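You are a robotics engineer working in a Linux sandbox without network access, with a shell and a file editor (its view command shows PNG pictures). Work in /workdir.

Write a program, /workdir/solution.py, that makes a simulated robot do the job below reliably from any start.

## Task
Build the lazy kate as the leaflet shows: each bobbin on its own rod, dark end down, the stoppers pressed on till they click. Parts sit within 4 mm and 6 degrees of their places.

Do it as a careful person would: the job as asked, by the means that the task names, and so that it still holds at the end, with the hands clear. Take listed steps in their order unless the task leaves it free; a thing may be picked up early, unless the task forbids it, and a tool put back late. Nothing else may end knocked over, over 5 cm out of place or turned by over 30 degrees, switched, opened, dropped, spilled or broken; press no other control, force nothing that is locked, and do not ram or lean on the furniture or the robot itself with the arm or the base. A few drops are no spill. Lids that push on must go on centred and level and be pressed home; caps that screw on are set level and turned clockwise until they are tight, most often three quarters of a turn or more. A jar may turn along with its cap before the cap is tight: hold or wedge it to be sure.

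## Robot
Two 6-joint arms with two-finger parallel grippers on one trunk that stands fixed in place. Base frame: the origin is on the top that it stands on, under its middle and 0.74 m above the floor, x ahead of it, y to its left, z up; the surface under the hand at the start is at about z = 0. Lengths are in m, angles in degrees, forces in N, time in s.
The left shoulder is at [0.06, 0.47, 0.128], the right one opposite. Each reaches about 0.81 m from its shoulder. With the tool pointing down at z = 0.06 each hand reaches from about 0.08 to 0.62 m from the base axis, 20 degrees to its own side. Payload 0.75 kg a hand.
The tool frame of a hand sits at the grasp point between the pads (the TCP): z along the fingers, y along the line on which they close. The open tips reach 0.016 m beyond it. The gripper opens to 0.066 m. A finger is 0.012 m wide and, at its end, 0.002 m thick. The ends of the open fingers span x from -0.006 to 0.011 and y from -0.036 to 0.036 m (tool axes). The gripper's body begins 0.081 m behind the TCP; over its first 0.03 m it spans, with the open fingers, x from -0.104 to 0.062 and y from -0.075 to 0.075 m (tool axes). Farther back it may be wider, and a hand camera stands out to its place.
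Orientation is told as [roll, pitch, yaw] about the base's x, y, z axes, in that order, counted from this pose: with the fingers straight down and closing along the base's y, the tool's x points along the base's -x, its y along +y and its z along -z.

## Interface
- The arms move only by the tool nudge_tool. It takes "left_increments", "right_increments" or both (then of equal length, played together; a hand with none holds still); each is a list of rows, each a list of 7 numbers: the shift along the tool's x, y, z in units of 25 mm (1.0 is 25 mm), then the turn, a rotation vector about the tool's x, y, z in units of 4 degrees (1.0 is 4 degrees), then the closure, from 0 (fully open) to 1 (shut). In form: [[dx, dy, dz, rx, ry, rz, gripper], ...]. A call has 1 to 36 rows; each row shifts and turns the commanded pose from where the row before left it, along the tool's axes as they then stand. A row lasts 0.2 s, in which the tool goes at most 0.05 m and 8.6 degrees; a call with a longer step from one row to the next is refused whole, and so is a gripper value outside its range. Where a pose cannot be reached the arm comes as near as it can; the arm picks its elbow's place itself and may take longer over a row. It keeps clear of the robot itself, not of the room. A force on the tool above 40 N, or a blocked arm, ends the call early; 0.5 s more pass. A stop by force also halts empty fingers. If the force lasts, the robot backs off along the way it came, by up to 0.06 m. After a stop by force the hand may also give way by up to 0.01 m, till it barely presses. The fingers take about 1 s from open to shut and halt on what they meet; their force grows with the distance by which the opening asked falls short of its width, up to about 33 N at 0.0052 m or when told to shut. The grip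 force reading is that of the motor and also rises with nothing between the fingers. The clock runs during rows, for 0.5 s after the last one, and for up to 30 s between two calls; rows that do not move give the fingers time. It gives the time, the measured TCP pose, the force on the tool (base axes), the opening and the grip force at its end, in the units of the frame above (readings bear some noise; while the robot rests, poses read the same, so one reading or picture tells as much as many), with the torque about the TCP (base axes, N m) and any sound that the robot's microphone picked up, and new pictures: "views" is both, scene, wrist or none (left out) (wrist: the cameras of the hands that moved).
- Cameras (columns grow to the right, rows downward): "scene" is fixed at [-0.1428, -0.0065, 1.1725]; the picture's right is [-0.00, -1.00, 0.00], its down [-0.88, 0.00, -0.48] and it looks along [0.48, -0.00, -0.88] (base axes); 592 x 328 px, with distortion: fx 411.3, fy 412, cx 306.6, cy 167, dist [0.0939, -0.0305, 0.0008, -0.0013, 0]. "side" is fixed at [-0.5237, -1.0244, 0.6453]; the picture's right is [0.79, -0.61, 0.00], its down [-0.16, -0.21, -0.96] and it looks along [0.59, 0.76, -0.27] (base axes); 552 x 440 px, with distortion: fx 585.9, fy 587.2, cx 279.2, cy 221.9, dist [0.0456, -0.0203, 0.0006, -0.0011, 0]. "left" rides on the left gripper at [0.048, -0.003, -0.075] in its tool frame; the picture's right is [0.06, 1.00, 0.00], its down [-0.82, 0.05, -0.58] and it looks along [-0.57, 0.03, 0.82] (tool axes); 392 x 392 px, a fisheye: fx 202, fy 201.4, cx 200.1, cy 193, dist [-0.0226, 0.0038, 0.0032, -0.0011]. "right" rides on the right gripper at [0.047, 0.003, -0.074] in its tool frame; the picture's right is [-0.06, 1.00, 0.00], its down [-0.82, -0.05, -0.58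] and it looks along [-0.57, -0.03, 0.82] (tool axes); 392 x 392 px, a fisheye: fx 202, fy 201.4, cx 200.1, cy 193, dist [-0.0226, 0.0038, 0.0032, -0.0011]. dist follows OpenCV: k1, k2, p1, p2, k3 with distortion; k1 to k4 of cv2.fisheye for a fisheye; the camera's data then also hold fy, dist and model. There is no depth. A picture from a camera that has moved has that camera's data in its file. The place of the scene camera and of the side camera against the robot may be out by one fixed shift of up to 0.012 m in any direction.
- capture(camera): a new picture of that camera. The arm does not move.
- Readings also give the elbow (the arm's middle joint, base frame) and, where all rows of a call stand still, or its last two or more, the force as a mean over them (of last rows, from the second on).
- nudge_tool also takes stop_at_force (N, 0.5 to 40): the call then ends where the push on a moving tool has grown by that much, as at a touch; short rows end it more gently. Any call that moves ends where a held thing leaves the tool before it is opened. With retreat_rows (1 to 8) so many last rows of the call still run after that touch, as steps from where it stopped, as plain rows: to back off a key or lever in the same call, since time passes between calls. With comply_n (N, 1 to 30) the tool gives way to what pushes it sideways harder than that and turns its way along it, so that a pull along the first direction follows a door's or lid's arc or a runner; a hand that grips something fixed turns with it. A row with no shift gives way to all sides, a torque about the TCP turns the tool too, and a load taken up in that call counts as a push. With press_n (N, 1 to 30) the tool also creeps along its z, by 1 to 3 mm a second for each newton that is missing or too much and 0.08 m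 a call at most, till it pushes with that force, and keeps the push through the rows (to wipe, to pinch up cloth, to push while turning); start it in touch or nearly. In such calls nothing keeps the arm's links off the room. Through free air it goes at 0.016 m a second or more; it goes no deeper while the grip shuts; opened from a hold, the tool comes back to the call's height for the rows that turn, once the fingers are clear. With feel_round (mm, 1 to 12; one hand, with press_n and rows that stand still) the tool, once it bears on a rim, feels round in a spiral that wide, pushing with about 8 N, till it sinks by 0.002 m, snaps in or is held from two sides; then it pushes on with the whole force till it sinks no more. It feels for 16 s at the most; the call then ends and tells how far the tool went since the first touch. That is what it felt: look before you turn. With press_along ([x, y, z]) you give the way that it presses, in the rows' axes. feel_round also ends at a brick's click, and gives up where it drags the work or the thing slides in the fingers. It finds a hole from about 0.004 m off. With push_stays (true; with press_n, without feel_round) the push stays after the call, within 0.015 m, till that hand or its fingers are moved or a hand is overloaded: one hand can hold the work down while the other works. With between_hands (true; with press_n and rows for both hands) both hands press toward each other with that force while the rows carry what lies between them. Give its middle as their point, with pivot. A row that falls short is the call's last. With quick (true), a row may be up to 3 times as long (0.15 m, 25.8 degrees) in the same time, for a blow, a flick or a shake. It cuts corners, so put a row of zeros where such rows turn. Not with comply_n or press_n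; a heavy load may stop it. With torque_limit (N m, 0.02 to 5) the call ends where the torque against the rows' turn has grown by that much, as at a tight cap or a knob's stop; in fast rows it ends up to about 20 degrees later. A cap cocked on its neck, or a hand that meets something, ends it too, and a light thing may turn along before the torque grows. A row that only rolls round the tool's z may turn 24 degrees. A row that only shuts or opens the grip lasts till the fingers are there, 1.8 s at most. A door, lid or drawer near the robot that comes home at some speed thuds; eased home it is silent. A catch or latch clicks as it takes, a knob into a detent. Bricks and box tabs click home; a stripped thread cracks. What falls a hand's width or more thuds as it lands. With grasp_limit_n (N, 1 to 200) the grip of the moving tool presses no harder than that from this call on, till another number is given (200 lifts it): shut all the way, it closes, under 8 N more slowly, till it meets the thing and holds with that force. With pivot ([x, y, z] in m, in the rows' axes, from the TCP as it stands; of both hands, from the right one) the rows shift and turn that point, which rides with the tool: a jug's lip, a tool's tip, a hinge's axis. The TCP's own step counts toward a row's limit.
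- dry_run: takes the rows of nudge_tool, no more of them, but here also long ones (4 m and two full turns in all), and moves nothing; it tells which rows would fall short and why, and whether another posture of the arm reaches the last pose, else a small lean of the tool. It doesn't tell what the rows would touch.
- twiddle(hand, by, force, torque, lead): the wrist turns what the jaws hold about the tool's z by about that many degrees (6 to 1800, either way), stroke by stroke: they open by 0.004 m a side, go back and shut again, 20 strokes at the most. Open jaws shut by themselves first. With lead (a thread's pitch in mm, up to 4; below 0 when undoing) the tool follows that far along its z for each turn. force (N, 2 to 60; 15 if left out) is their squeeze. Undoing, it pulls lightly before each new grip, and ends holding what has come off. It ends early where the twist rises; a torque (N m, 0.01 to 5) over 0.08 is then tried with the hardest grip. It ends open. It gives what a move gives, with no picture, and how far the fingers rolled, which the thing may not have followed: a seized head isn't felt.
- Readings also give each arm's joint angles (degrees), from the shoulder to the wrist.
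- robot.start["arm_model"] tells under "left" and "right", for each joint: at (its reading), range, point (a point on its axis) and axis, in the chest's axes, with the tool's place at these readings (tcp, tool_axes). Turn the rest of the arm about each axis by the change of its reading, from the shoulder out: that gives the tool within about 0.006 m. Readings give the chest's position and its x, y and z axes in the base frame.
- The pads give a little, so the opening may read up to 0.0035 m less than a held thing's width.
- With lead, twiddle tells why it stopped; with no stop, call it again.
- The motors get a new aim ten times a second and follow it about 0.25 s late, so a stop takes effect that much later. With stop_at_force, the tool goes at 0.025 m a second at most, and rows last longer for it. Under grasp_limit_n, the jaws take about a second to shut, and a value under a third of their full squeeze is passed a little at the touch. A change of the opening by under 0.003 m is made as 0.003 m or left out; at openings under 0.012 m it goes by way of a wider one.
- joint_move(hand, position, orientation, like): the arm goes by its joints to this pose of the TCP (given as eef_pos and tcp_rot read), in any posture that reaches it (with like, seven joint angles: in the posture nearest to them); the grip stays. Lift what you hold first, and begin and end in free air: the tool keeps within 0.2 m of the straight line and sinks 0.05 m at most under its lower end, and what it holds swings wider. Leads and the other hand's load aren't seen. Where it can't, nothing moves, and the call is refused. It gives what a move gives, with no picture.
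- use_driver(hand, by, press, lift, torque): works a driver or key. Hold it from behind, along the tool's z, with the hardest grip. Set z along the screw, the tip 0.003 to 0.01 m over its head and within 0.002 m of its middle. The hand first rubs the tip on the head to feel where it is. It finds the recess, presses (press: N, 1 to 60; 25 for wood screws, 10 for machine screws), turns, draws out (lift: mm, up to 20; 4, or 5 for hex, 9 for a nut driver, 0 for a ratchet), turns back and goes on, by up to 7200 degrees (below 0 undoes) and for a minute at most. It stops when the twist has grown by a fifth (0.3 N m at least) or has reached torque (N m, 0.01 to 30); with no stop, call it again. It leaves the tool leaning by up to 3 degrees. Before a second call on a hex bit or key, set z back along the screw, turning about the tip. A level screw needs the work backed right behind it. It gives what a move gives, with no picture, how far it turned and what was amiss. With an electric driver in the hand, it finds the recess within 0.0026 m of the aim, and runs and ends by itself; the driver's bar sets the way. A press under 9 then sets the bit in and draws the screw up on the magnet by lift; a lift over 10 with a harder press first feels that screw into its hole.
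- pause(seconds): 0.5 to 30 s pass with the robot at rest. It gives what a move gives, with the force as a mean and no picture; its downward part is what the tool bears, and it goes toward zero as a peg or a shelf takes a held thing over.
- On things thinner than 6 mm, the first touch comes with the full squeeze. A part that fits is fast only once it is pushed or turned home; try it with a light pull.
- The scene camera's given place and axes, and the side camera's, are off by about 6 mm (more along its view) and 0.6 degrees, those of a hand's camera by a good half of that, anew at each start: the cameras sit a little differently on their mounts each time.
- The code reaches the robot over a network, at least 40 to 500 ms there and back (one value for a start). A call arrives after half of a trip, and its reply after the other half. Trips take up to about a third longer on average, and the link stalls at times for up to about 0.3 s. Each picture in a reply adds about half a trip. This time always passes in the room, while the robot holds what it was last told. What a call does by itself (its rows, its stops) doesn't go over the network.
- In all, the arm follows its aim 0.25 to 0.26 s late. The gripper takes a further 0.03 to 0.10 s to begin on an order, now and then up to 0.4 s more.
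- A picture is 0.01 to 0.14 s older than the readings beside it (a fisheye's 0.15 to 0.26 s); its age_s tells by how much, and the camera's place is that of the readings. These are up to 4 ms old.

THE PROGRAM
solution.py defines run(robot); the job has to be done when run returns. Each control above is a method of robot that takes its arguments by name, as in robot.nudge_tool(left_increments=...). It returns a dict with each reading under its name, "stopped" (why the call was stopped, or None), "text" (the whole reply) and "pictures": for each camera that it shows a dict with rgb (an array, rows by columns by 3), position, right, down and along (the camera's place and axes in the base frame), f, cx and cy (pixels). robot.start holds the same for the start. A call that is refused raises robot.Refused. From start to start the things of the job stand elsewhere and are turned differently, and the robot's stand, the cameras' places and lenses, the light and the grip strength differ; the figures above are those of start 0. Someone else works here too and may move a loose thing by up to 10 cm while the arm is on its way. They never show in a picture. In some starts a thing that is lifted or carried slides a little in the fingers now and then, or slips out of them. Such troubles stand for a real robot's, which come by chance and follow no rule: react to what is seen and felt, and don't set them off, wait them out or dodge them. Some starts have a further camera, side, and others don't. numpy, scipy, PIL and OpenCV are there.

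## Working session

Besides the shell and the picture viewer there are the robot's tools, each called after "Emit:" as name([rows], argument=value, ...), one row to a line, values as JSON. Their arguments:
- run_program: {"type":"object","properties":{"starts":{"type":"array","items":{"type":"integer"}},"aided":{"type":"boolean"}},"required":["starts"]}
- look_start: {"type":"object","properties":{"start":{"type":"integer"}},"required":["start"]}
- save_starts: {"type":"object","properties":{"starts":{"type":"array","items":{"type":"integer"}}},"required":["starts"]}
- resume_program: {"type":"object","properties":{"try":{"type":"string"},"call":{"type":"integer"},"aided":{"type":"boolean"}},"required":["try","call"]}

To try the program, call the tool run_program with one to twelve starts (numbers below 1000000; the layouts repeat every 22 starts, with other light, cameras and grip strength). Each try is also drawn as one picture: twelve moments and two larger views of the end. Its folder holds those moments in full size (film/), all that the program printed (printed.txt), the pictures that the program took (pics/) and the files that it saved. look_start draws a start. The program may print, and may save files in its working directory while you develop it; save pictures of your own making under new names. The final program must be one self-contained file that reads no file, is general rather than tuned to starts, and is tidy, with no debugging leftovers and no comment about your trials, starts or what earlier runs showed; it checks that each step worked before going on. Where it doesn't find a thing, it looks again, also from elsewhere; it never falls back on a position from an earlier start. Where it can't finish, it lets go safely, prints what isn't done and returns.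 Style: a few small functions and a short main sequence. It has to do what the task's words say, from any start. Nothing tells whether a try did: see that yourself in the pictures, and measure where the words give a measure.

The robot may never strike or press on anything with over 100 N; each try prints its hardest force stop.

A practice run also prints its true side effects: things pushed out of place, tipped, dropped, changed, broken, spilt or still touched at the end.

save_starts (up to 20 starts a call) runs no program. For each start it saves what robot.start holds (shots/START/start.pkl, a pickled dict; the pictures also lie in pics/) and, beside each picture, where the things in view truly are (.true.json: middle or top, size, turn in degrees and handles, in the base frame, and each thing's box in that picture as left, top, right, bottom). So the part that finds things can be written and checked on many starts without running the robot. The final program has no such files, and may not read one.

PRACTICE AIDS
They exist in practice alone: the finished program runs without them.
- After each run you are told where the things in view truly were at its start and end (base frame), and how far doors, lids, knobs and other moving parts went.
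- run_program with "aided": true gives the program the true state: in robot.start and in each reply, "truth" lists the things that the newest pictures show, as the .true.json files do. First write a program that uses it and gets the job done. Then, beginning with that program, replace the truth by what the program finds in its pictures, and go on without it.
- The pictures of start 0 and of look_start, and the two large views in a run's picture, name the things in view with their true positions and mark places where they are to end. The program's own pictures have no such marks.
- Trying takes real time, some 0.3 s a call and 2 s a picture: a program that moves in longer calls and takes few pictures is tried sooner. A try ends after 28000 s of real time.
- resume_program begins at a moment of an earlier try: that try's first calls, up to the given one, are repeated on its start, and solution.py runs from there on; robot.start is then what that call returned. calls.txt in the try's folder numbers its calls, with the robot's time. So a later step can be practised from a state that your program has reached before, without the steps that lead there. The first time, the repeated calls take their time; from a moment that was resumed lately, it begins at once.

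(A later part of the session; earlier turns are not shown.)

View /workdir/v/a.png

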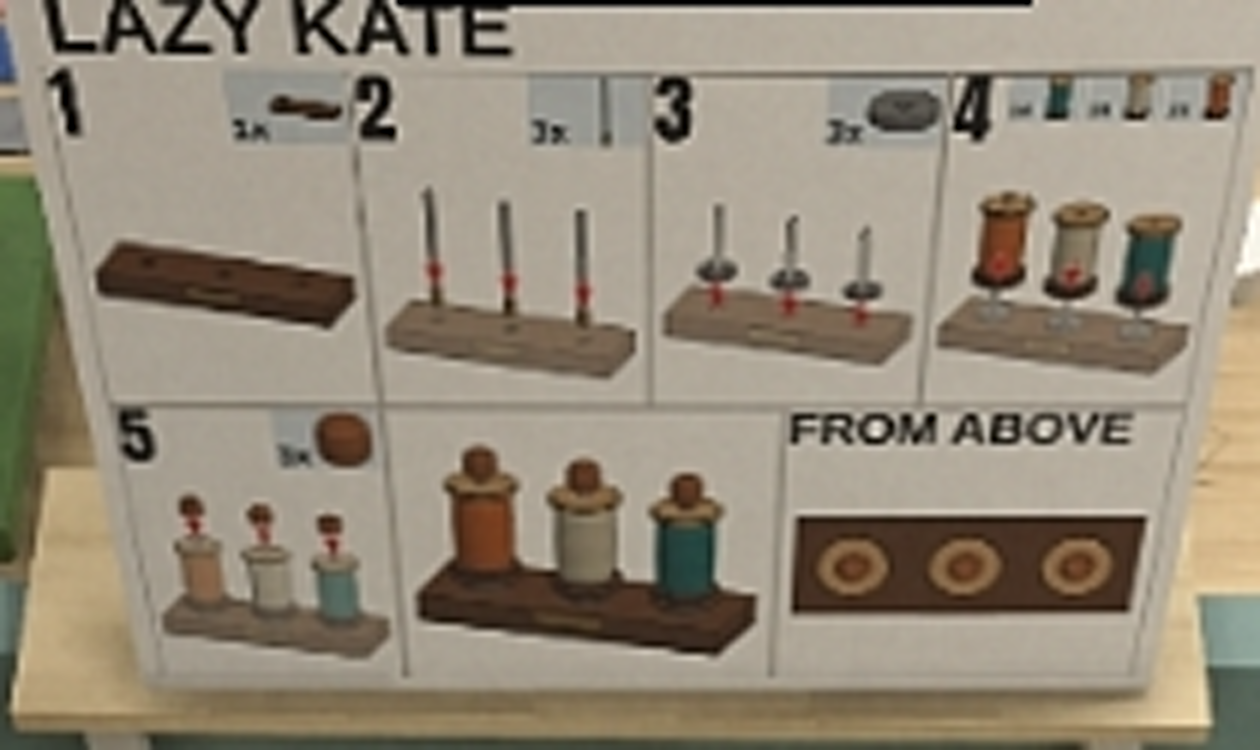

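View /workdir/v/b.png

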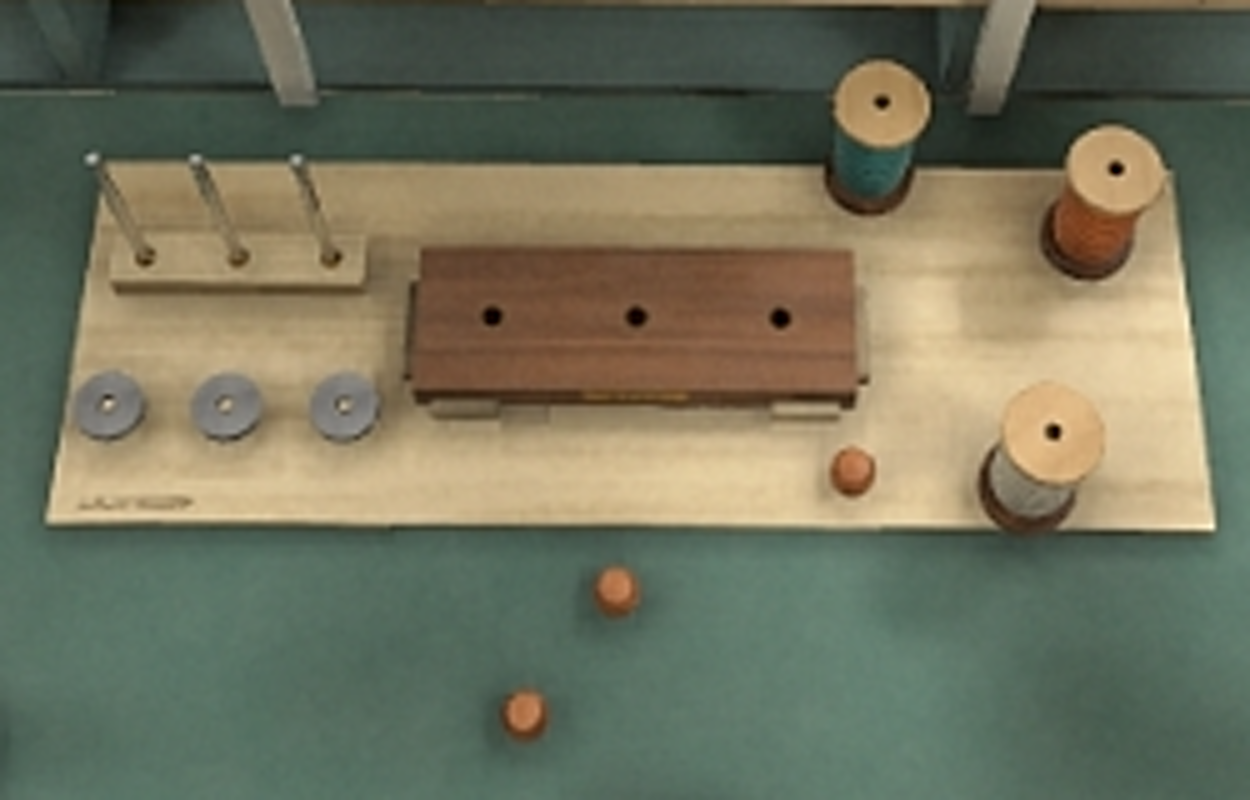

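View /workdir/v/c.png

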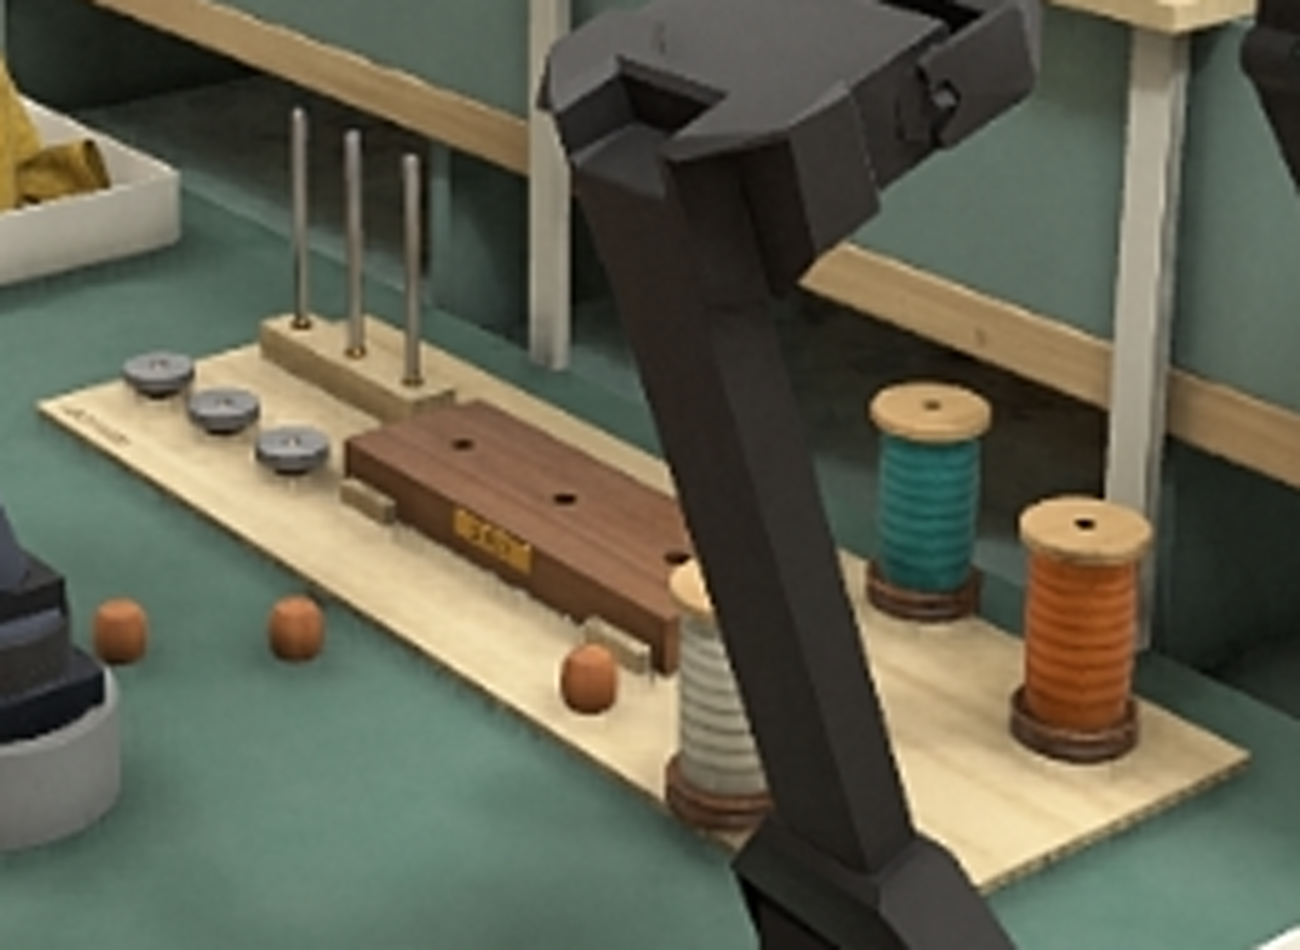

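```bash
cd /workdir; cat > sheet.py <<'E'
import cv2,numpy as np,os
for k,rng in enumerate([range(0,12),range(12,24),range(24,37)]):
    ims=[]
    for s in rng:
        p=f'shots/{s}/pics/000_scene.png'
        if not os.path.exists(p): continue
        im=cv2.imread(p); print(s,im.shape)
        im=cv2.resize(im,(592,328)); cv2.putText(im,str(s),(5,25),0,0.9,(0,255,255),2); ims.append(im)
    while len(ims)%3: ims.append(ims[0]*0)
    cv2.imwrite(f'v/sheet{k}.png',np.vstack([np.hstack(ims[i:i+3]) for i in range(0,len(ims),3)]))
E
python3 sheet.py >/dev/null; python3 - <<'E'
import json,os,pickle
for s in range(0,24):
    d=pickle.load(open(f'shots/{s}/start.pkl','rb'))
    th={}
    for c in ['scene','side','left','right']:
        p=f'shots/{s}/pics/000_{c}.true.json'
        if os.path.exists(p):
            for t in json.load(open(p))['things']: th[(t['name'],tuple(t['centre']))]=t
    print(s,list(d['pictures']),d['pictures']['scene']['rgb'].shape,d['pictures']['scene']['position'],d['pictures']['scene']['f'],d['chest position'],d['left_eef_pos'],d['right_eef_pos'])
    for n in sorted(set(k[0] for k in th)):
        if any(w in n for w in ['rod','pad','bobbin','stopper','kate']):
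            print('   ',n,[(t['centre'],t.get('tilt')) if t.get('tilt') else t['centre'] for k,t in th.items() if k[0]==n], set(tuple(t['size']) for k,t in th.items() if k[0]==n))
    print('    other',sorted(set(k[0] for k in th if not any(w in k[0] for w in ['rod','pad','bobbin','stopper','kate']))))
E
```

```text
0 ['scene', 'right', 'left', 'side'] (328, 592, 3) [-0.1428 -0.0065  1.1725] 411.3 [-0.0002, 0.0, 0.1281] [0.3311, 0.4641, 0.3203] [0.3008, -0.4704, 0.3252]
    felt brake pad [[0.275, 0.19, 0.021], [0.275, 0.258, 0.021], [0.275, 0.326, 0.021]] {(0.04, 0.04, 0.008)}
    spinning bobbin [[0.391, -0.256, 0.059], [0.233, -0.207, 0.059], [0.433, -0.123, 0.059]] {(0.056, 0.056, 0.1)}
    steel rod [[0.365, 0.205, 0.088], [0.365, 0.26, 0.088], [0.365, 0.315, 0.088]] {(0.012, 0.012, 0.15)}
    wooden stopper [[0.103, 0.077, 0.013], [0.238, -0.106, 0.022], [0.17, 0.029, 0.013]] {(0.026, 0.026, 0.026)}
    other ['button coverer lever', 'napkin basket', 'shirt basket', 'yellow t-shirt']
1 ['scene', 'right', 'left', 'side'] (328, 592, 3) [-0.1174  0.0273  1.5408] 438.5 [0.0, 0.0001, 0.1279] [0.3548, 0.4523, 0.264] [0.3007, -0.47, 0.3249]
    felt brake pad [[0.275, 0.24, 0.021], [0.275, 0.308, 0.021], [0.275, 0.376, 0.021]] {(0.04, 0.04, 0.008)}
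    spinning bobbin [[0.336, -0.258, 0.059], [0.223, -0.082, 0.059], [0.421, -0.085, 0.059]] {(0.056, 0.056, 0.1)}
    steel rod [[0.365, 0.255, 0.088], [0.365, 0.31, 0.088], [0.365, 0.365, 0.088]] {(0.012, 0.012, 0.15)}
    wooden stopper [[0.134, 0.159, 0.013], [0.146, 0.035, 0.013], [0.3, -0.106, 0.022]] {(0.026, 0.026, 0.026)}
    other ['napkin basket', 'shirt basket', 'snap tube', 'yellow t-shirt']
2 ['scene', 'right', 'left', 'side'] (328, 592, 3) [-0.0952 -0.1256  1.1884] 393.1 [-0.0001, -0.0002, 0.128] [0.3425, 0.3857, 0.3286] [0.3006, -0.4692, 0.325]
    felt brake pad [[0.275, 0.24, 0.021], [0.275, 0.308, 0.021], [0.275, 0.376, 0.021]] {(0.04, 0.04, 0.008)}
    lazy kate base [[0.325, 0.07, 0.024]] {(0.26, 0.09, 0.03)}
    lazy kate board [[0.325, 0.07, 0.016]] {(0.67, 0.23, 0.031)}
    spinning bobbin [[0.392, -0.246, 0.059], [0.144, -0.186, 0.05], ([0.469, -0.071, 0.054], 11)] {(0.056, 0.056, 0.1)}
    steel rod [[0.365, 0.255, 0.088], [0.365, 0.31, 0.088], [0.365, 0.365, 0.088]] {(0.012, 0.012, 0.15)}
    wooden stopper [[0.137, 0.118, 0.013], [0.184, -0.074, 0.013], [0.103, 0.04, 0.013]] {(0.026, 0.026, 0.026)}
    other ['leaflet', 'napkin basket']
3 ['scene', 'right', 'left', 'side'] (328, 592, 3) [-0.1494 -0.1326  1.531 ] 438.5 [0.0001, -0.0, 0.1278] [0.289, 0.302, 0.3154] [0.3006, -0.47, 0.3249]
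    felt brake pad [[0.275, 0.24, 0.021], [0.275, 0.308, 0.021], [0.275, 0.376, 0.021]] {(0.04, 0.04, 0.008)}
    lazy kate base [[0.325, 0.07, 0.024]] {(0.26, 0.09, 0.03)}
    lazy kate board [[0.325, 0.07, 0.016]] {(0.67, 0.23, 0.031)}
    spinning bobbin [[0.345, -0.196, 0.059], [0.224, -0.117, 0.059], ([0.467, 0.07, 0.055], 11)] {(0.056, 0.056, 0.1)}
    steel rod [[0.365, 0.255, 0.088], [0.365, 0.31, 0.088], [0.365, 0.365, 0.088]] {(0.012, 0.012, 0.15)}
    wooden stopper [[0.178, 0.138, 0.013], [0.219, 0.045, 0.022], [0.217, -0.031, 0.022]] {(0.026, 0.026, 0.026)}
    other ['leaflet', 'napkin basket']
4 ['scene', 'right', 'left', 'side'] (328, 592, 3) [0.0207 0.0438 1.2234] 319.3 [-0.0002, -0.0, 0.1279] [0.324, 0.3782, 0.2503] [0.3004, -0.47, 0.325]
    felt brake pad [[0.275, 0.24, 0.021], [0.275, 0.308, 0.021], [0.275, 0.376, 0.021]] {(0.04, 0.04, 0.008)}
    lazy kate base [[0.325, 0.07, 0.024]] {(0.26, 0.09, 0.03)}
    lazy kate board [[0.325, 0.07, 0.016]] {(0.67, 0.23, 0.031)}
    spinning bobbin [[0.321, -0.258, 0.059], [0.141, -0.155, 0.05], [0.411, -0.131, 0.059]] {(0.056, 0.056, 0.1)}
    steel rod [[0.365, 0.255, 0.088], [0.365, 0.31, 0.088], [0.365, 0.365, 0.088]] {(0.012, 0.012, 0.15)}
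    wooden stopper [[0.162, 0.148, 0.013], [0.214, -0.05, 0.022], [0.135, -0.068, 0.013]] {(0.026, 0.026, 0.026)}
    other ['napkin basket', 'yellow t-shirt']
5 ['scene', 'right', 'left', 'side'] (328, 592, 3) [2.6900e-02 7.0000e-04 1.2196e+00] 336.7 [-0.0001, -0.0001, 0.128] [0.2796, 0.4175, 0.3388] [0.3007, -0.4704, 0.3249]
    felt brake pad [[0.275, 0.24, 0.021], [0.275, 0.308, 0.021], [0.275, 0.376, 0.021]] {(0.04, 0.04, 0.008)}
    spinning bobbin [([0.401, -0.339, 0.026], 90), [0.288, -0.122, 0.059], [0.436, 0.02, 0.059]] {(0.056, 0.056, 0.1)}
    steel rod [[0.365, 0.255, 0.088], [0.365, 0.31, 0.088], [0.365, 0.365, 0.088]] {(0.012, 0.012, 0.15)}
    wooden stopper [[0.16, 0.15, 0.013], [0.213, 0.079, 0.022], [0.152, -0.072, 0.013]] {(0.026, 0.026, 0.026)}
    other ['leaflet', 'napkin basket', 'yellow t-shirt']
6 ['scene', 'right', 'left', 'side'] (328, 592, 3) [ 0.0719 -0.3487  1.1587] 319.1 [0.0001, 0.0, 0.1278] [0.287, 0.3048, 0.3258] [0.3008, -0.4705, 0.3252]
    felt brake pad [[0.275, 0.19, 0.021], [0.275, 0.258, 0.021], [0.275, 0.326, 0.021]] {(0.04, 0.04, 0.008)}
    lazy kate base [[0.325, 0.02, 0.024]] {(0.26, 0.09, 0.03)}
    lazy kate board [[0.325, 0.02, 0.016]] {(0.67, 0.23, 0.031)}
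    spinning bobbin [[0.332, -0.373, 0.05], [0.233, -0.177, 0.059], [0.386, -0.19, 0.059]] {(0.056, 0.056, 0.1)}
    steel rod [[0.365, 0.205, 0.088], [0.365, 0.26, 0.088], [0.365, 0.315, 0.088]] {(0.012, 0.012, 0.15)}
    wooden stopper [[0.214, 0.105, 0.022], [0.092, -0.069, 0.013], [0.157, -0.006, 0.013]] {(0.026, 0.026, 0.026)}
    other ['leaflet', 'napkin basket']
7 ['scene', 'right', 'left', 'side'] (328, 592, 3) [-0.0351 -0.0763  1.2171] 438.5 [-0.0, 0.0001, 0.1279] [0.3117, 0.4073, 0.3104] [0.3009, -0.47, 0.3252]
    felt brake pad [[0.275, 0.24, 0.021], [0.275, 0.308, 0.021], [0.275, 0.376, 0.021]] {(0.04, 0.04, 0.008)}
    lazy kate base [[0.325, 0.07, 0.024]] {(0.26, 0.09, 0.03)}
    spinning bobbin [[0.399, -0.316, 0.05], [0.238, -0.106, 0.059], [0.415, -0.046, 0.059]] {(0.056, 0.056, 0.1)}
    steel rod [[0.365, 0.255, 0.088], [0.365, 0.31, 0.088], [0.365, 0.365, 0.088]] {(0.012, 0.012, 0.15)}
    wooden stopper [[0.126, 0.143, 0.013], [0.246, -0.043, 0.022], [0.129, -0.013, 0.013]] {(0.026, 0.026, 0.026)}
    other ['leaflet', 'napkin basket', 'yellow t-shirt']
8 ['scene', 'right', 'left', 'side'] (328, 592, 3) [-0.0267 -0.2604  1.1447] 357.6 [0.0, -0.0001, 0.128] [0.3374, 0.444, 0.2514] [0.3008, -0.4701, 0.3255]
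    felt brake pad [[0.275, 0.24, 0.021], [0.275, 0.308, 0.021], [0.275, 0.376, 0.021]] {(0.04, 0.04, 0.008)}
    lazy kate board [[0.325, 0.07, 0.016]] {(0.67, 0.23, 0.031)}
    spinning bobbin [[0.37, -0.253, 0.059], [0.283, -0.122, 0.059], [0.425, -0.003, 0.059]] {(0.056, 0.056, 0.1)}
    steel rod [[0.365, 0.255, 0.088], [0.365, 0.31, 0.088], [0.365, 0.365, 0.088]] {(0.012, 0.012, 0.15)}
    wooden stopper [[0.23, 0.138, 0.022], [0.142, 0.088, 0.013], [0.22, -0.024, 0.022]] {(0.026, 0.026, 0.026)}
    other ['napkin basket', 'shirt basket', 'yellow t-shirt']
9 ['scene', 'right', 'left', 'side'] (328, 592, 3) [-0.003  -0.1348  1.2093] 343.3 [-0.0, -0.0001, 0.1279] [0.2844, 0.3075, 0.3238] [0.3008, -0.47, 0.3256]
    felt brake pad [[0.275, 0.24, 0.021], [0.275, 0.308, 0.021], [0.275, 0.376, 0.021]] {(0.04, 0.04, 0.008)}
    lazy kate base [[0.325, 0.07, 0.024]] {(0.26, 0.09, 0.03)}
    lazy kate board [[0.325, 0.07, 0.016]] {(0.67, 0.23, 0.031)}
    spinning bobbin [[0.374, -0.232, 0.059], [0.262, -0.144, 0.059], ([0.469, -0.006, 0.057], 4)] {(0.056, 0.056, 0.1)}
    steel rod [[0.365, 0.255, 0.088], [0.365, 0.31, 0.088], [0.365, 0.365, 0.088]] {(0.012, 0.012, 0.15)}
    wooden stopper [[0.168, 0.119, 0.013], [0.159, -0.031, 0.013], [0.329, -0.106, 0.022]] {(0.026, 0.026, 0.026)}
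    other ['leaflet', 'napkin basket']
10 ['scene', 'right', 'left', 'side'] (328, 592, 3) [-0.2566 -0.0484  1.4919] 438.5 [-0.0002, -0.0, 0.128] [0.3106, 0.3329, 0.329] [0.3009, -0.4695, 0.3251]
    felt brake pad [[0.275, 0.24, 0.021], [0.275, 0.308, 0.021], [0.275, 0.376, 0.021]] {(0.04, 0.04, 0.008)}
    lazy kate base [[0.325, 0.07, 0.024]] {(0.26, 0.09, 0.03)}
    lazy kate board [[0.325, 0.07, 0.016]] {(0.67, 0.23, 0.031)}
    spinning bobbin [([0.383, -0.299, 0.054], 10), [0.229, -0.13, 0.059], ([0.471, -0.012, 0.054], 10)] {(0.056, 0.056, 0.1)}
    steel rod [[0.365, 0.255, 0.088], [0.365, 0.31, 0.088], [0.365, 0.365, 0.088]] {(0.012, 0.012, 0.15)}
    wooden stopper [([0.151, 0.136, 0.012], 94), [0.118, 0.048, 0.013], [0.245, -0.049, 0.022]] {(0.026, 0.026, 0.026)}
    other ['leaflet', 'napkin basket']
11 ['scene', 'right', 'left', 'side'] (328, 592, 3) [-0.0235 -0.2078  1.1932] 354.0 [-0.0, -0.0001, 0.1281] [0.303, 0.3553, 0.3071] [0.3007, -0.4701, 0.3249]
    felt brake pad [[0.275, 0.24, 0.021], [0.275, 0.308, 0.021], [0.275, 0.376, 0.021]] {(0.04, 0.04, 0.008)}
    lazy kate base [[0.325, 0.07, 0.024]] {(0.26, 0.09, 0.03)}
    lazy kate board [[0.325, 0.07, 0.016]] {(0.67, 0.23, 0.031)}
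    spinning bobbin [[0.344, -0.34, 0.05], [0.118, -0.161, 0.05], ([0.463, -0.056, 0.055], 13)] {(0.056, 0.056, 0.1)}
    steel rod [[0.365, 0.255, 0.088], [0.365, 0.31, 0.088], [0.365, 0.365, 0.088]] {(0.012, 0.012, 0.15)}
    wooden stopper [[0.158, 0.141, 0.013], [0.144, -0.046, 0.013], [0.155, 0.054, 0.013]] {(0.026, 0.026, 0.026)}
    other ['leaflet', 'napkin basket']
12 ['scene', 'right', 'left', 'side'] (328, 592, 3) [-0.1227  0.033   1.1838] 308.5 [-0.0001, -0.0001, 0.128] [0.2864, 0.383, 0.2976] [0.3008, -0.4702, 0.3249]
    felt brake pad [[0.275, 0.24, 0.021], [0.275, 0.308, 0.021], [0.275, 0.376, 0.021]] {(0.04, 0.04, 0.008)}
    lazy kate base [[0.325, 0.07, 0.024]] {(0.26, 0.09, 0.03)}
    lazy kate board [[0.325, 0.07, 0.016]] {(0.67, 0.23, 0.031)}
    spinning bobbin [([0.447, -0.295, 0.054], 11), [0.234, -0.132, 0.059], [0.401, -0.151, 0.059]] {(0.056, 0.056, 0.1)}
    steel rod [[0.365, 0.255, 0.088], [0.365, 0.31, 0.088], [0.365, 0.365, 0.088]] {(0.012, 0.012, 0.15)}
    wooden stopper [[0.14, 0.141, 0.013], [0.152, 0.028, 0.013], [0.249, 0.086, 0.022]] {(0.026, 0.026, 0.026)}
    other ['leaflet', 'napkin basket']
13 ['scene', 'right', 'left', 'side'] (328, 592, 3) [-0.0085 -0.3184  1.1846] 382.7 [-0.0, 0.0001, 0.128] [0.2874, 0.3042, 0.329] [0.3009, -0.4701, 0.3252]
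    felt brake pad [[0.275, 0.24, 0.021], [0.275, 0.308, 0.021], [0.275, 0.376, 0.021]] {(0.04, 0.04, 0.008)}
    lazy kate base [[0.325, 0.07, 0.024]] {(0.26, 0.09, 0.03)}
    lazy kate board [[0.325, 0.07, 0.016]] {(0.67, 0.23, 0.031)}
    spinning bobbin [[0.357, -0.255, 0.059], [0.12, -0.083, 0.05], ([0.451, -0.142, 0.058], 8)] {(0.056, 0.056, 0.1)}
    steel rod [[0.365, 0.255, 0.088], [0.365, 0.31, 0.088], [0.365, 0.365, 0.088]] {(0.012, 0.012, 0.15)}
    wooden stopper [[0.087, 0.114, 0.013], [0.191, 0.016, 0.013], [0.126, 0.027, 0.013]] {(0.026, 0.026, 0.026)}
    other ['leaflet', 'napkin basket']
14 ['scene', 'right', 'left', 'side'] (328, 592, 3) [0.0342 0.2181 1.176 ] 291.0 [0.0, 0.0001, 0.1279] [0.2992, 0.4582, 0.286] [0.3006, -0.4698, 0.3249]
    felt brake pad [[0.275, 0.24, 0.021], [0.275, 0.308, 0.021], [0.275, 0.376, 0.021]] {(0.04, 0.04, 0.008)}
    spinning bobbin [[0.399, -0.224, 0.059], [0.282, -0.105, 0.059], [0.432, -0.102, 0.059]] {(0.056, 0.056, 0.1)}
    steel rod [[0.365, 0.255, 0.088], [0.365, 0.31, 0.088], [0.365, 0.365, 0.088]] {(0.012, 0.012, 0.15)}
    wooden stopper [[0.152, 0.118, 0.013], [0.14, 0.021, 0.013], [0.216, -0.042, 0.022]] {(0.026, 0.026, 0.026)}
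    other ['napkin basket', 'shirt basket', 'snap tube', 'yellow t-shirt']
15 ['scene', 'right', 'left', 'side'] (328, 592, 3) [-0.1196 -0.0773  1.1782] 355.3 [-0.0001, -0.0001, 0.1279] [0.3256, 0.3516, 0.3333] [0.3005, -0.4697, 0.3248]
    felt brake pad [[0.275, 0.24, 0.021], [0.275, 0.308, 0.021], [0.275, 0.376, 0.021]] {(0.04, 0.04, 0.008)}
    lazy kate base [[0.325, 0.07, 0.024]] {(0.26, 0.09, 0.03)}
    lazy kate board [[0.325, 0.07, 0.016]] {(0.67, 0.23, 0.031)}
    spinning bobbin [[0.422, -0.221, 0.059], [0.246, -0.148, 0.059], [0.419, -0.138, 0.059]] {(0.056, 0.056, 0.1)}
    steel rod [[0.365, 0.255, 0.088], [0.365, 0.31, 0.088], [0.365, 0.365, 0.088]] {(0.012, 0.012, 0.15)}
    wooden stopper [([0.137, 0.147, 0.013], 88), [0.143, -0.01, 0.013], [0.335, -0.143, 0.022]] {(0.026, 0.026, 0.026)}
    other ['leaflet', 'napkin basket']
16 ['scene', 'right', 'left', 'side'] (328, 592, 3) [ 0.1205 -0.0193  1.2008] 334.5 [0.0001, 0.0002, 0.1278] [0.3176, 0.3869, 0.2647] [0.2888, 0.0004, 0.2269]
    felt brake pad [[0.275, 0.19, 0.021], [0.275, 0.258, 0.021], [0.275, 0.326, 0.021]] {(0.04, 0.04, 0.008)}
    lazy kate base [[0.325, 0.02, 0.024]] {(0.26, 0.09, 0.03)}
    lazy kate board [[0.325, 0.02, 0.016]] {(0.67, 0.23, 0.031)}
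    spinning bobbin [[0.371, -0.347, 0.05], [0.228, -0.237, 0.059], ([0.47, 0.075, 0.054], 10)] {(0.056, 0.056, 0.1)}
    steel rod [[0.365, 0.205, 0.088], [0.365, 0.26, 0.088], [0.365, 0.315, 0.088]] {(0.012, 0.012, 0.15)}
    wooden stopper [[0.149, 0.083, 0.013], [0.136, -0.08, 0.013], ([0.158, -0.023, 0.013], 180)] {(0.026, 0.026, 0.026)}
    other ['leaflet', 'yellow t-shirt']
17 ['scene', 'right', 'left', 'side'] (328, 592, 3) [-0.0386  0.2609  1.1126] 319.7 [-0.0001, 0.0002, 0.1282] [0.3296, 0.3983, 0.2782] [0.289, 0.0011, 0.2246]
    felt brake pad [[0.275, 0.24, 0.021], [0.275, 0.308, 0.021], [0.275, 0.376, 0.021]] {(0.04, 0.04, 0.008)}
    lazy kate base [[0.325, 0.07, 0.024]] {(0.26, 0.09, 0.03)}
    lazy kate board [[0.325, 0.07, 0.016]] {(0.67, 0.23, 0.031)}
    spinning bobbin [[0.384, -0.305, 0.05], [0.245, -0.159, 0.059], [0.437, -0.025, 0.059]] {(0.056, 0.056, 0.1)}
    steel rod [[0.365, 0.255, 0.088], [0.365, 0.31, 0.088], [0.365, 0.365, 0.088]] {(0.012, 0.012, 0.15)}
    wooden stopper [[0.23, 0.147, 0.022], [0.156, 0.094, 0.013], [0.231, -0.05, 0.022]] {(0.026, 0.026, 0.026)}
    other ['leaflet', 'yellow t-shirt']
18 ['scene', 'right', 'left', 'side'] (328, 592, 3) [ 0.0226 -0.065   1.1887] 330.6 [0.0, -0.0001, 0.128] [0.3159, 0.4595, 0.3513] [0.3008, -0.4699, 0.3251]
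    felt brake pad [[0.275, 0.24, 0.021], [0.275, 0.308, 0.021], [0.275, 0.376, 0.021]] {(0.04, 0.04, 0.008)}
    spinning bobbin [[0.389, -0.189, 0.059], [0.13, -0.109, 0.05], ([0.468, -0.106, 0.055], 11)] {(0.056, 0.056, 0.1)}
    steel rod [[0.365, 0.255, 0.088], [0.365, 0.31, 0.088], [0.365, 0.365, 0.088]] {(0.012, 0.012, 0.15)}
    wooden stopper [[0.173, 0.127, 0.013], [0.249, 0.032, 0.022], [0.301, -0.106, 0.022]] {(0.026, 0.026, 0.026)}
    other ['napkin basket', 'shirt basket', 'yellow t-shirt']
19 ['scene', 'right', 'left', 'side'] (328, 592, 3) [-0.0675 -0.2223  1.1497] 372.7 [-0.0002, 0.0001, 0.1279] [0.2764, 0.3143, 0.3584] [0.3009, -0.4699, 0.3251]
    felt brake pad [[0.275, 0.19, 0.021], [0.275, 0.258, 0.021], [0.275, 0.326, 0.021]] {(0.04, 0.04, 0.008)}
    lazy kate base [[0.325, 0.02, 0.024]] {(0.26, 0.09, 0.03)}
    spinning bobbin [[0.405, -0.261, 0.059], [0.211, -0.17, 0.059], [0.418, -0.061, 0.059]] {(0.056, 0.056, 0.1)}
    steel rod [[0.365, 0.205, 0.088], [0.365, 0.26, 0.088], [0.365, 0.315, 0.088]] {(0.012, 0.012, 0.15)}
    wooden stopper [[0.247, 0.105, 0.022], [0.122, -0.078, 0.013], [0.097, 0.019, 0.013]] {(0.026, 0.026, 0.026)}
    other ['leaflet', 'napkin basket']
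20 ['scene', 'right', 'left', 'side'] (328, 592, 3) [-0.1532 -0.0932  1.164 ] 382.2 [-0.0002, -0.0002, 0.128] [0.2563, 0.3726, 0.3299] [0.3009, -0.4701, 0.3252]
    felt brake pad [[0.275, 0.24, 0.021], [0.275, 0.308, 0.021], [0.275, 0.376, 0.021]] {(0.04, 0.04, 0.008)}
    lazy kate base [[0.325, 0.07, 0.024]] {(0.26, 0.09, 0.03)}
    lazy kate board [[0.325, 0.07, 0.016]] {(0.67, 0.23, 0.031)}
    spinning bobbin [([0.452, -0.178, 0.058], 11), ([0.144, -0.172, 0.026], 90), [0.436, 0.063, 0.059]] {(0.056, 0.056, 0.1)}
    steel rod [[0.365, 0.255, 0.088], [0.365, 0.31, 0.088], [0.365, 0.365, 0.088]] {(0.012, 0.012, 0.15)}
    wooden stopper [[0.177, 0.157, 0.013], [0.148, -0.007, 0.013], [0.347, -0.153, 0.022]] {(0.026, 0.026, 0.026)}
    other ['leaflet', 'napkin basket']
21 ['scene', 'right', 'left', 'side'] (328, 592, 3) [-0.0582 -0.0874  1.2078] 342.1 [-0.0001, 0.0, 0.1279] [0.291, 0.3415, 0.2937] [0.3009, -0.4702, 0.3251]
    felt brake pad [[0.275, 0.24, 0.021], [0.275, 0.308, 0.021], [0.275, 0.376, 0.021]] {(0.04, 0.04, 0.008)}
    lazy kate base [[0.325, 0.07, 0.024]] {(0.26, 0.09, 0.03)}
    lazy kate board [[0.325, 0.07, 0.016]] {(0.67, 0.23, 0.031)}
    spinning bobbin [[0.433, -0.3, 0.05], [0.225, -0.107, 0.059], [0.425, -0.054, 0.059]] {(0.056, 0.056, 0.1)}
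    steel rod [[0.365, 0.255, 0.088], [0.365, 0.31, 0.088], [0.365, 0.365, 0.088]] {(0.012, 0.012, 0.15)}
    wooden stopper [[0.168, 0.126, 0.013], [0.144, 0.06, 0.013], [0.247, 0.054, 0.022]] {(0.026, 0.026, 0.026)}
    other ['leaflet', 'napkin basket']
22 ['scene', 'right', 'left', 'side'] (328, 592, 3) [ 0.0802 -0.1841  1.1953] 386.0 [-0.0, 0.0, 0.128] [0.3317, 0.3838, 0.2711] [0.301, -0.4702, 0.3252]
    felt brake pad [[0.275, 0.19, 0.021], [0.275, 0.258, 0.021], [0.275, 0.326, 0.021]] {(0.04, 0.04, 0.008)}
    lazy kate board [[0.325, 0.02, 0.016]] {(0.67, 0.23, 0.031)}
    spinning bobbin [[0.391, -0.256, 0.059], [0.233, -0.207, 0.059], [0.433, -0.123, 0.059]] {(0.056, 0.056, 0.1)}
    steel rod [[0.365, 0.205, 0.088], [0.365, 0.26, 0.088], [0.365, 0.315, 0.088]] {(0.012, 0.012, 0.15)}
    wooden stopper [[0.103, 0.077, 0.013], [0.238, -0.106, 0.022], [0.17, 0.029, 0.013]] {(0.026, 0.026, 0.026)}
    other ['napkin basket', 'shirt basket', 'yellow t-shirt']
23 ['scene', 'right', 'left', 'side'] (328, 592, 3) [ 0.0197 -0.07    1.2018] 319.5 [0.0001, -0.0001, 0.1281] [0.304, 0.4716, 0.3079] [0.3007, -0.47, 0.3249]
    bobbin winder plug [([0.552, 0.21, 0.255], 90)] {(0.036, 0.04, 0.043)}
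    felt brake pad [[0.275, 0.24, 0.021], [0.275, 0.308, 0.021], [0.275, 0.376, 0.021]] {(0.04, 0.04, 0.008)}
    spinning bobbin [[0.336, -0.258, 0.059], [0.223, -0.082, 0.059], [0.421, -0.085, 0.059]] {(0.056, 0.056, 0.1)}
    steel rod [[0.365, 0.255, 0.088], [0.365, 0.31, 0.088], [0.365, 0.365, 0.088]] {(0.012, 0.012, 0.15)}
    wooden stopper [[0.134, 0.159, 0.013], [0.146, 0.035, 0.013], [0.3, -0.106, 0.022]] {(0.026, 0.026, 0.026)}
    other ['napkin basket', 'shirt basket', 'yellow t-shirt']
```

View /workdir/v/sheet0.png

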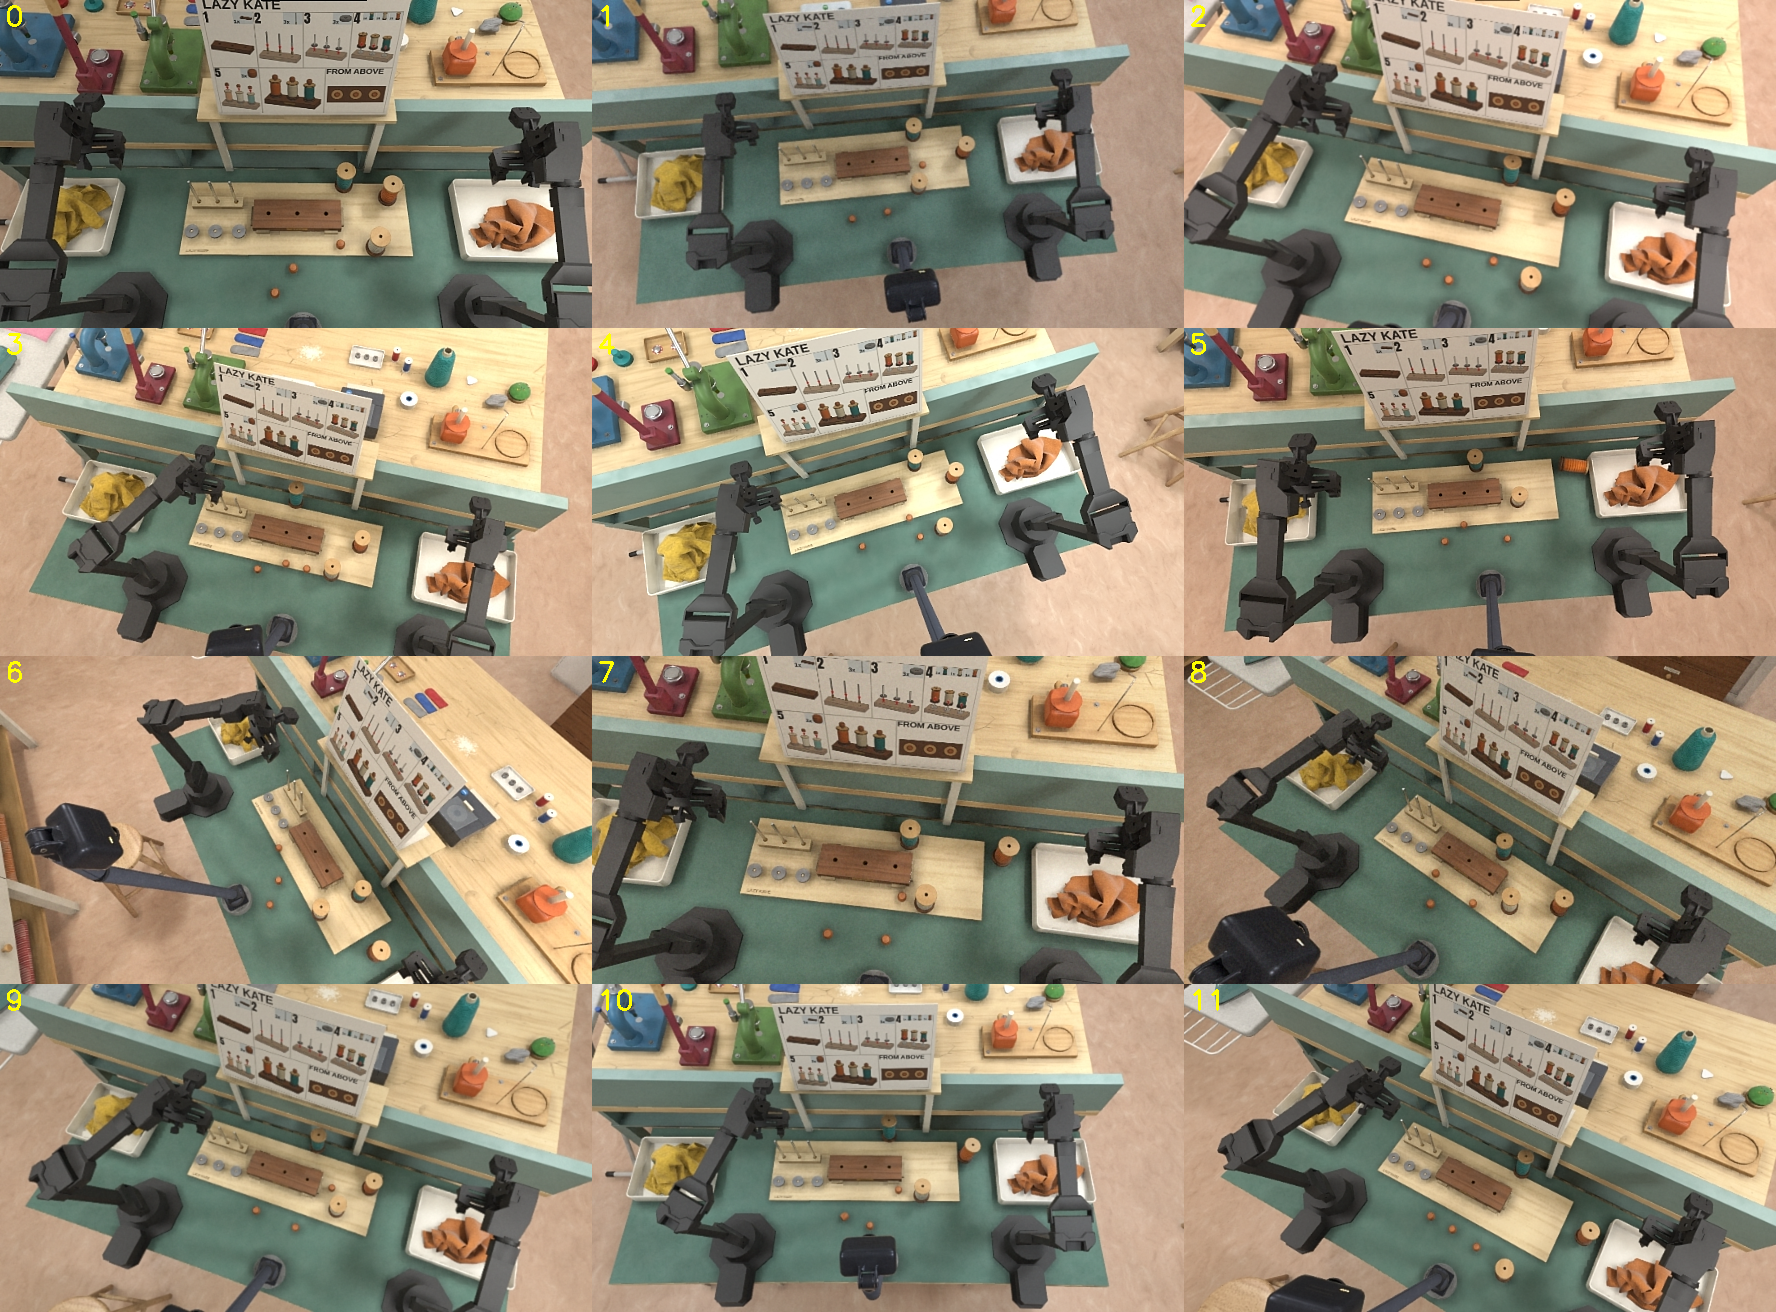

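View /workdir/v/sheet1.png

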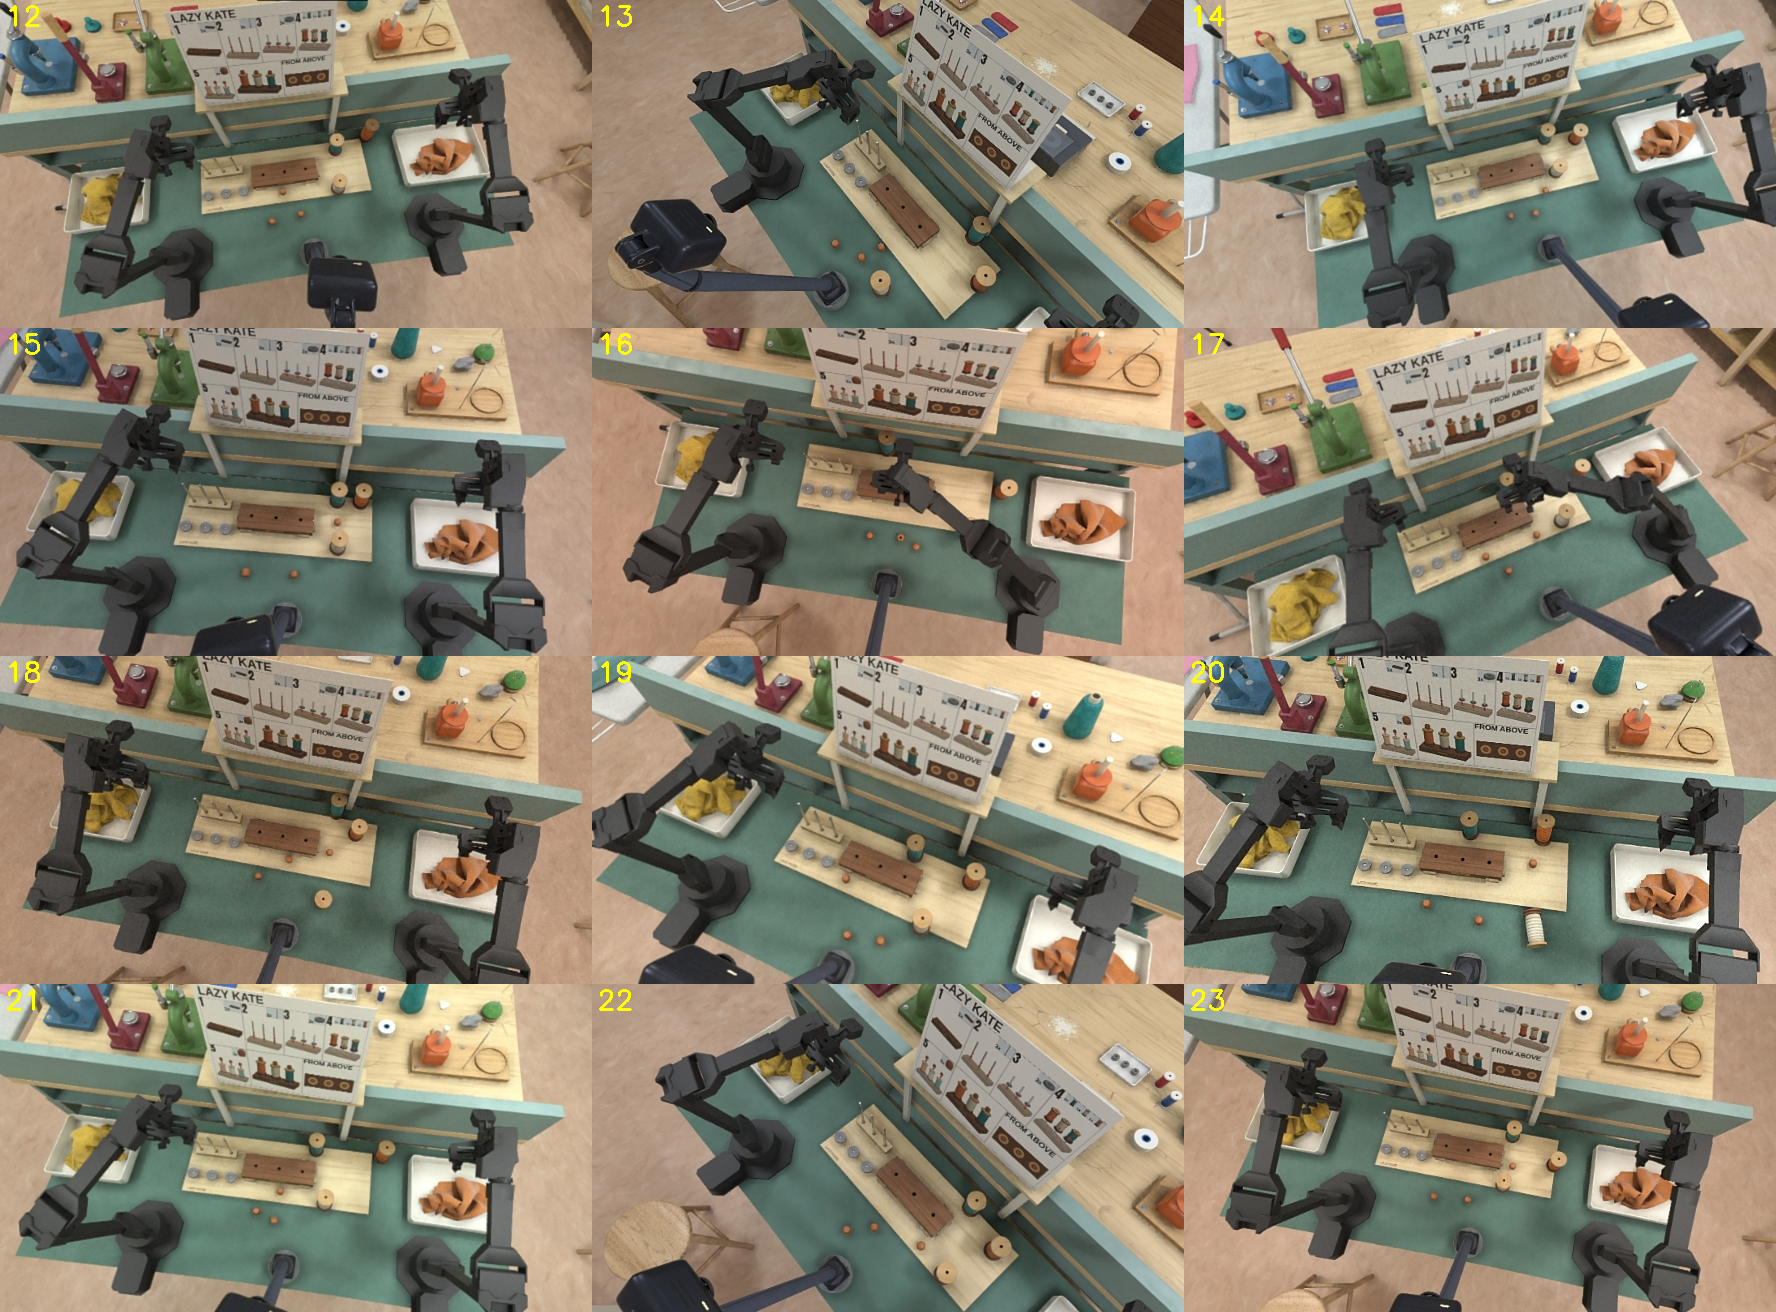

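Emit:
look_start(start=20)

```text
time: 0.0
left_eef_pos: [0.2563, 0.3726, 0.3299]
left_tcp_rot: [0.4, 0.6, 0.0]
left_wrist_force: [-0.3, 0.2, 0.5]
left_wrist_torque: [0.0, 0.03, -0.01]
left_grip_width: 0.0659
left_gripper_force: 0.1
left_joint angles: [26.4, -22.7, 0.0, 92.8, -0.1, 110.6, 26.4]
left_elbow: [0.0059, 0.4969, 0.4281]
right_eef_pos: [0.3009, -0.4701, 0.3252]
right_tcp_rot: [-0.1, 0.6, 0.2]
right_wrist_force: [0.2, 0.0, -0.7]
right_wrist_torque: [0.0, 0.0, -0.01]
right_grip_width: 0.0659
right_gripper_force: 0.0
right_joint angles: [0.1, -19.1, 0.0, 90.9, -0.2, 108.9, -0.2]
right_elbow: [0.018, -0.47, 0.431]
chest position: [-0.0002, -0.0002, 0.128]
chest axes: [[1.0, 0.0, 0.0], [0.0, 1.0, 0.0], [0.0, 0.0, 1.0]]
pictures: runs/003_start20/pics/000_scene.png, runs/003_start20/pics/000_right.png, runs/003_start20/pics/000_left.png, runs/003_start20/pics/000_side.png
```

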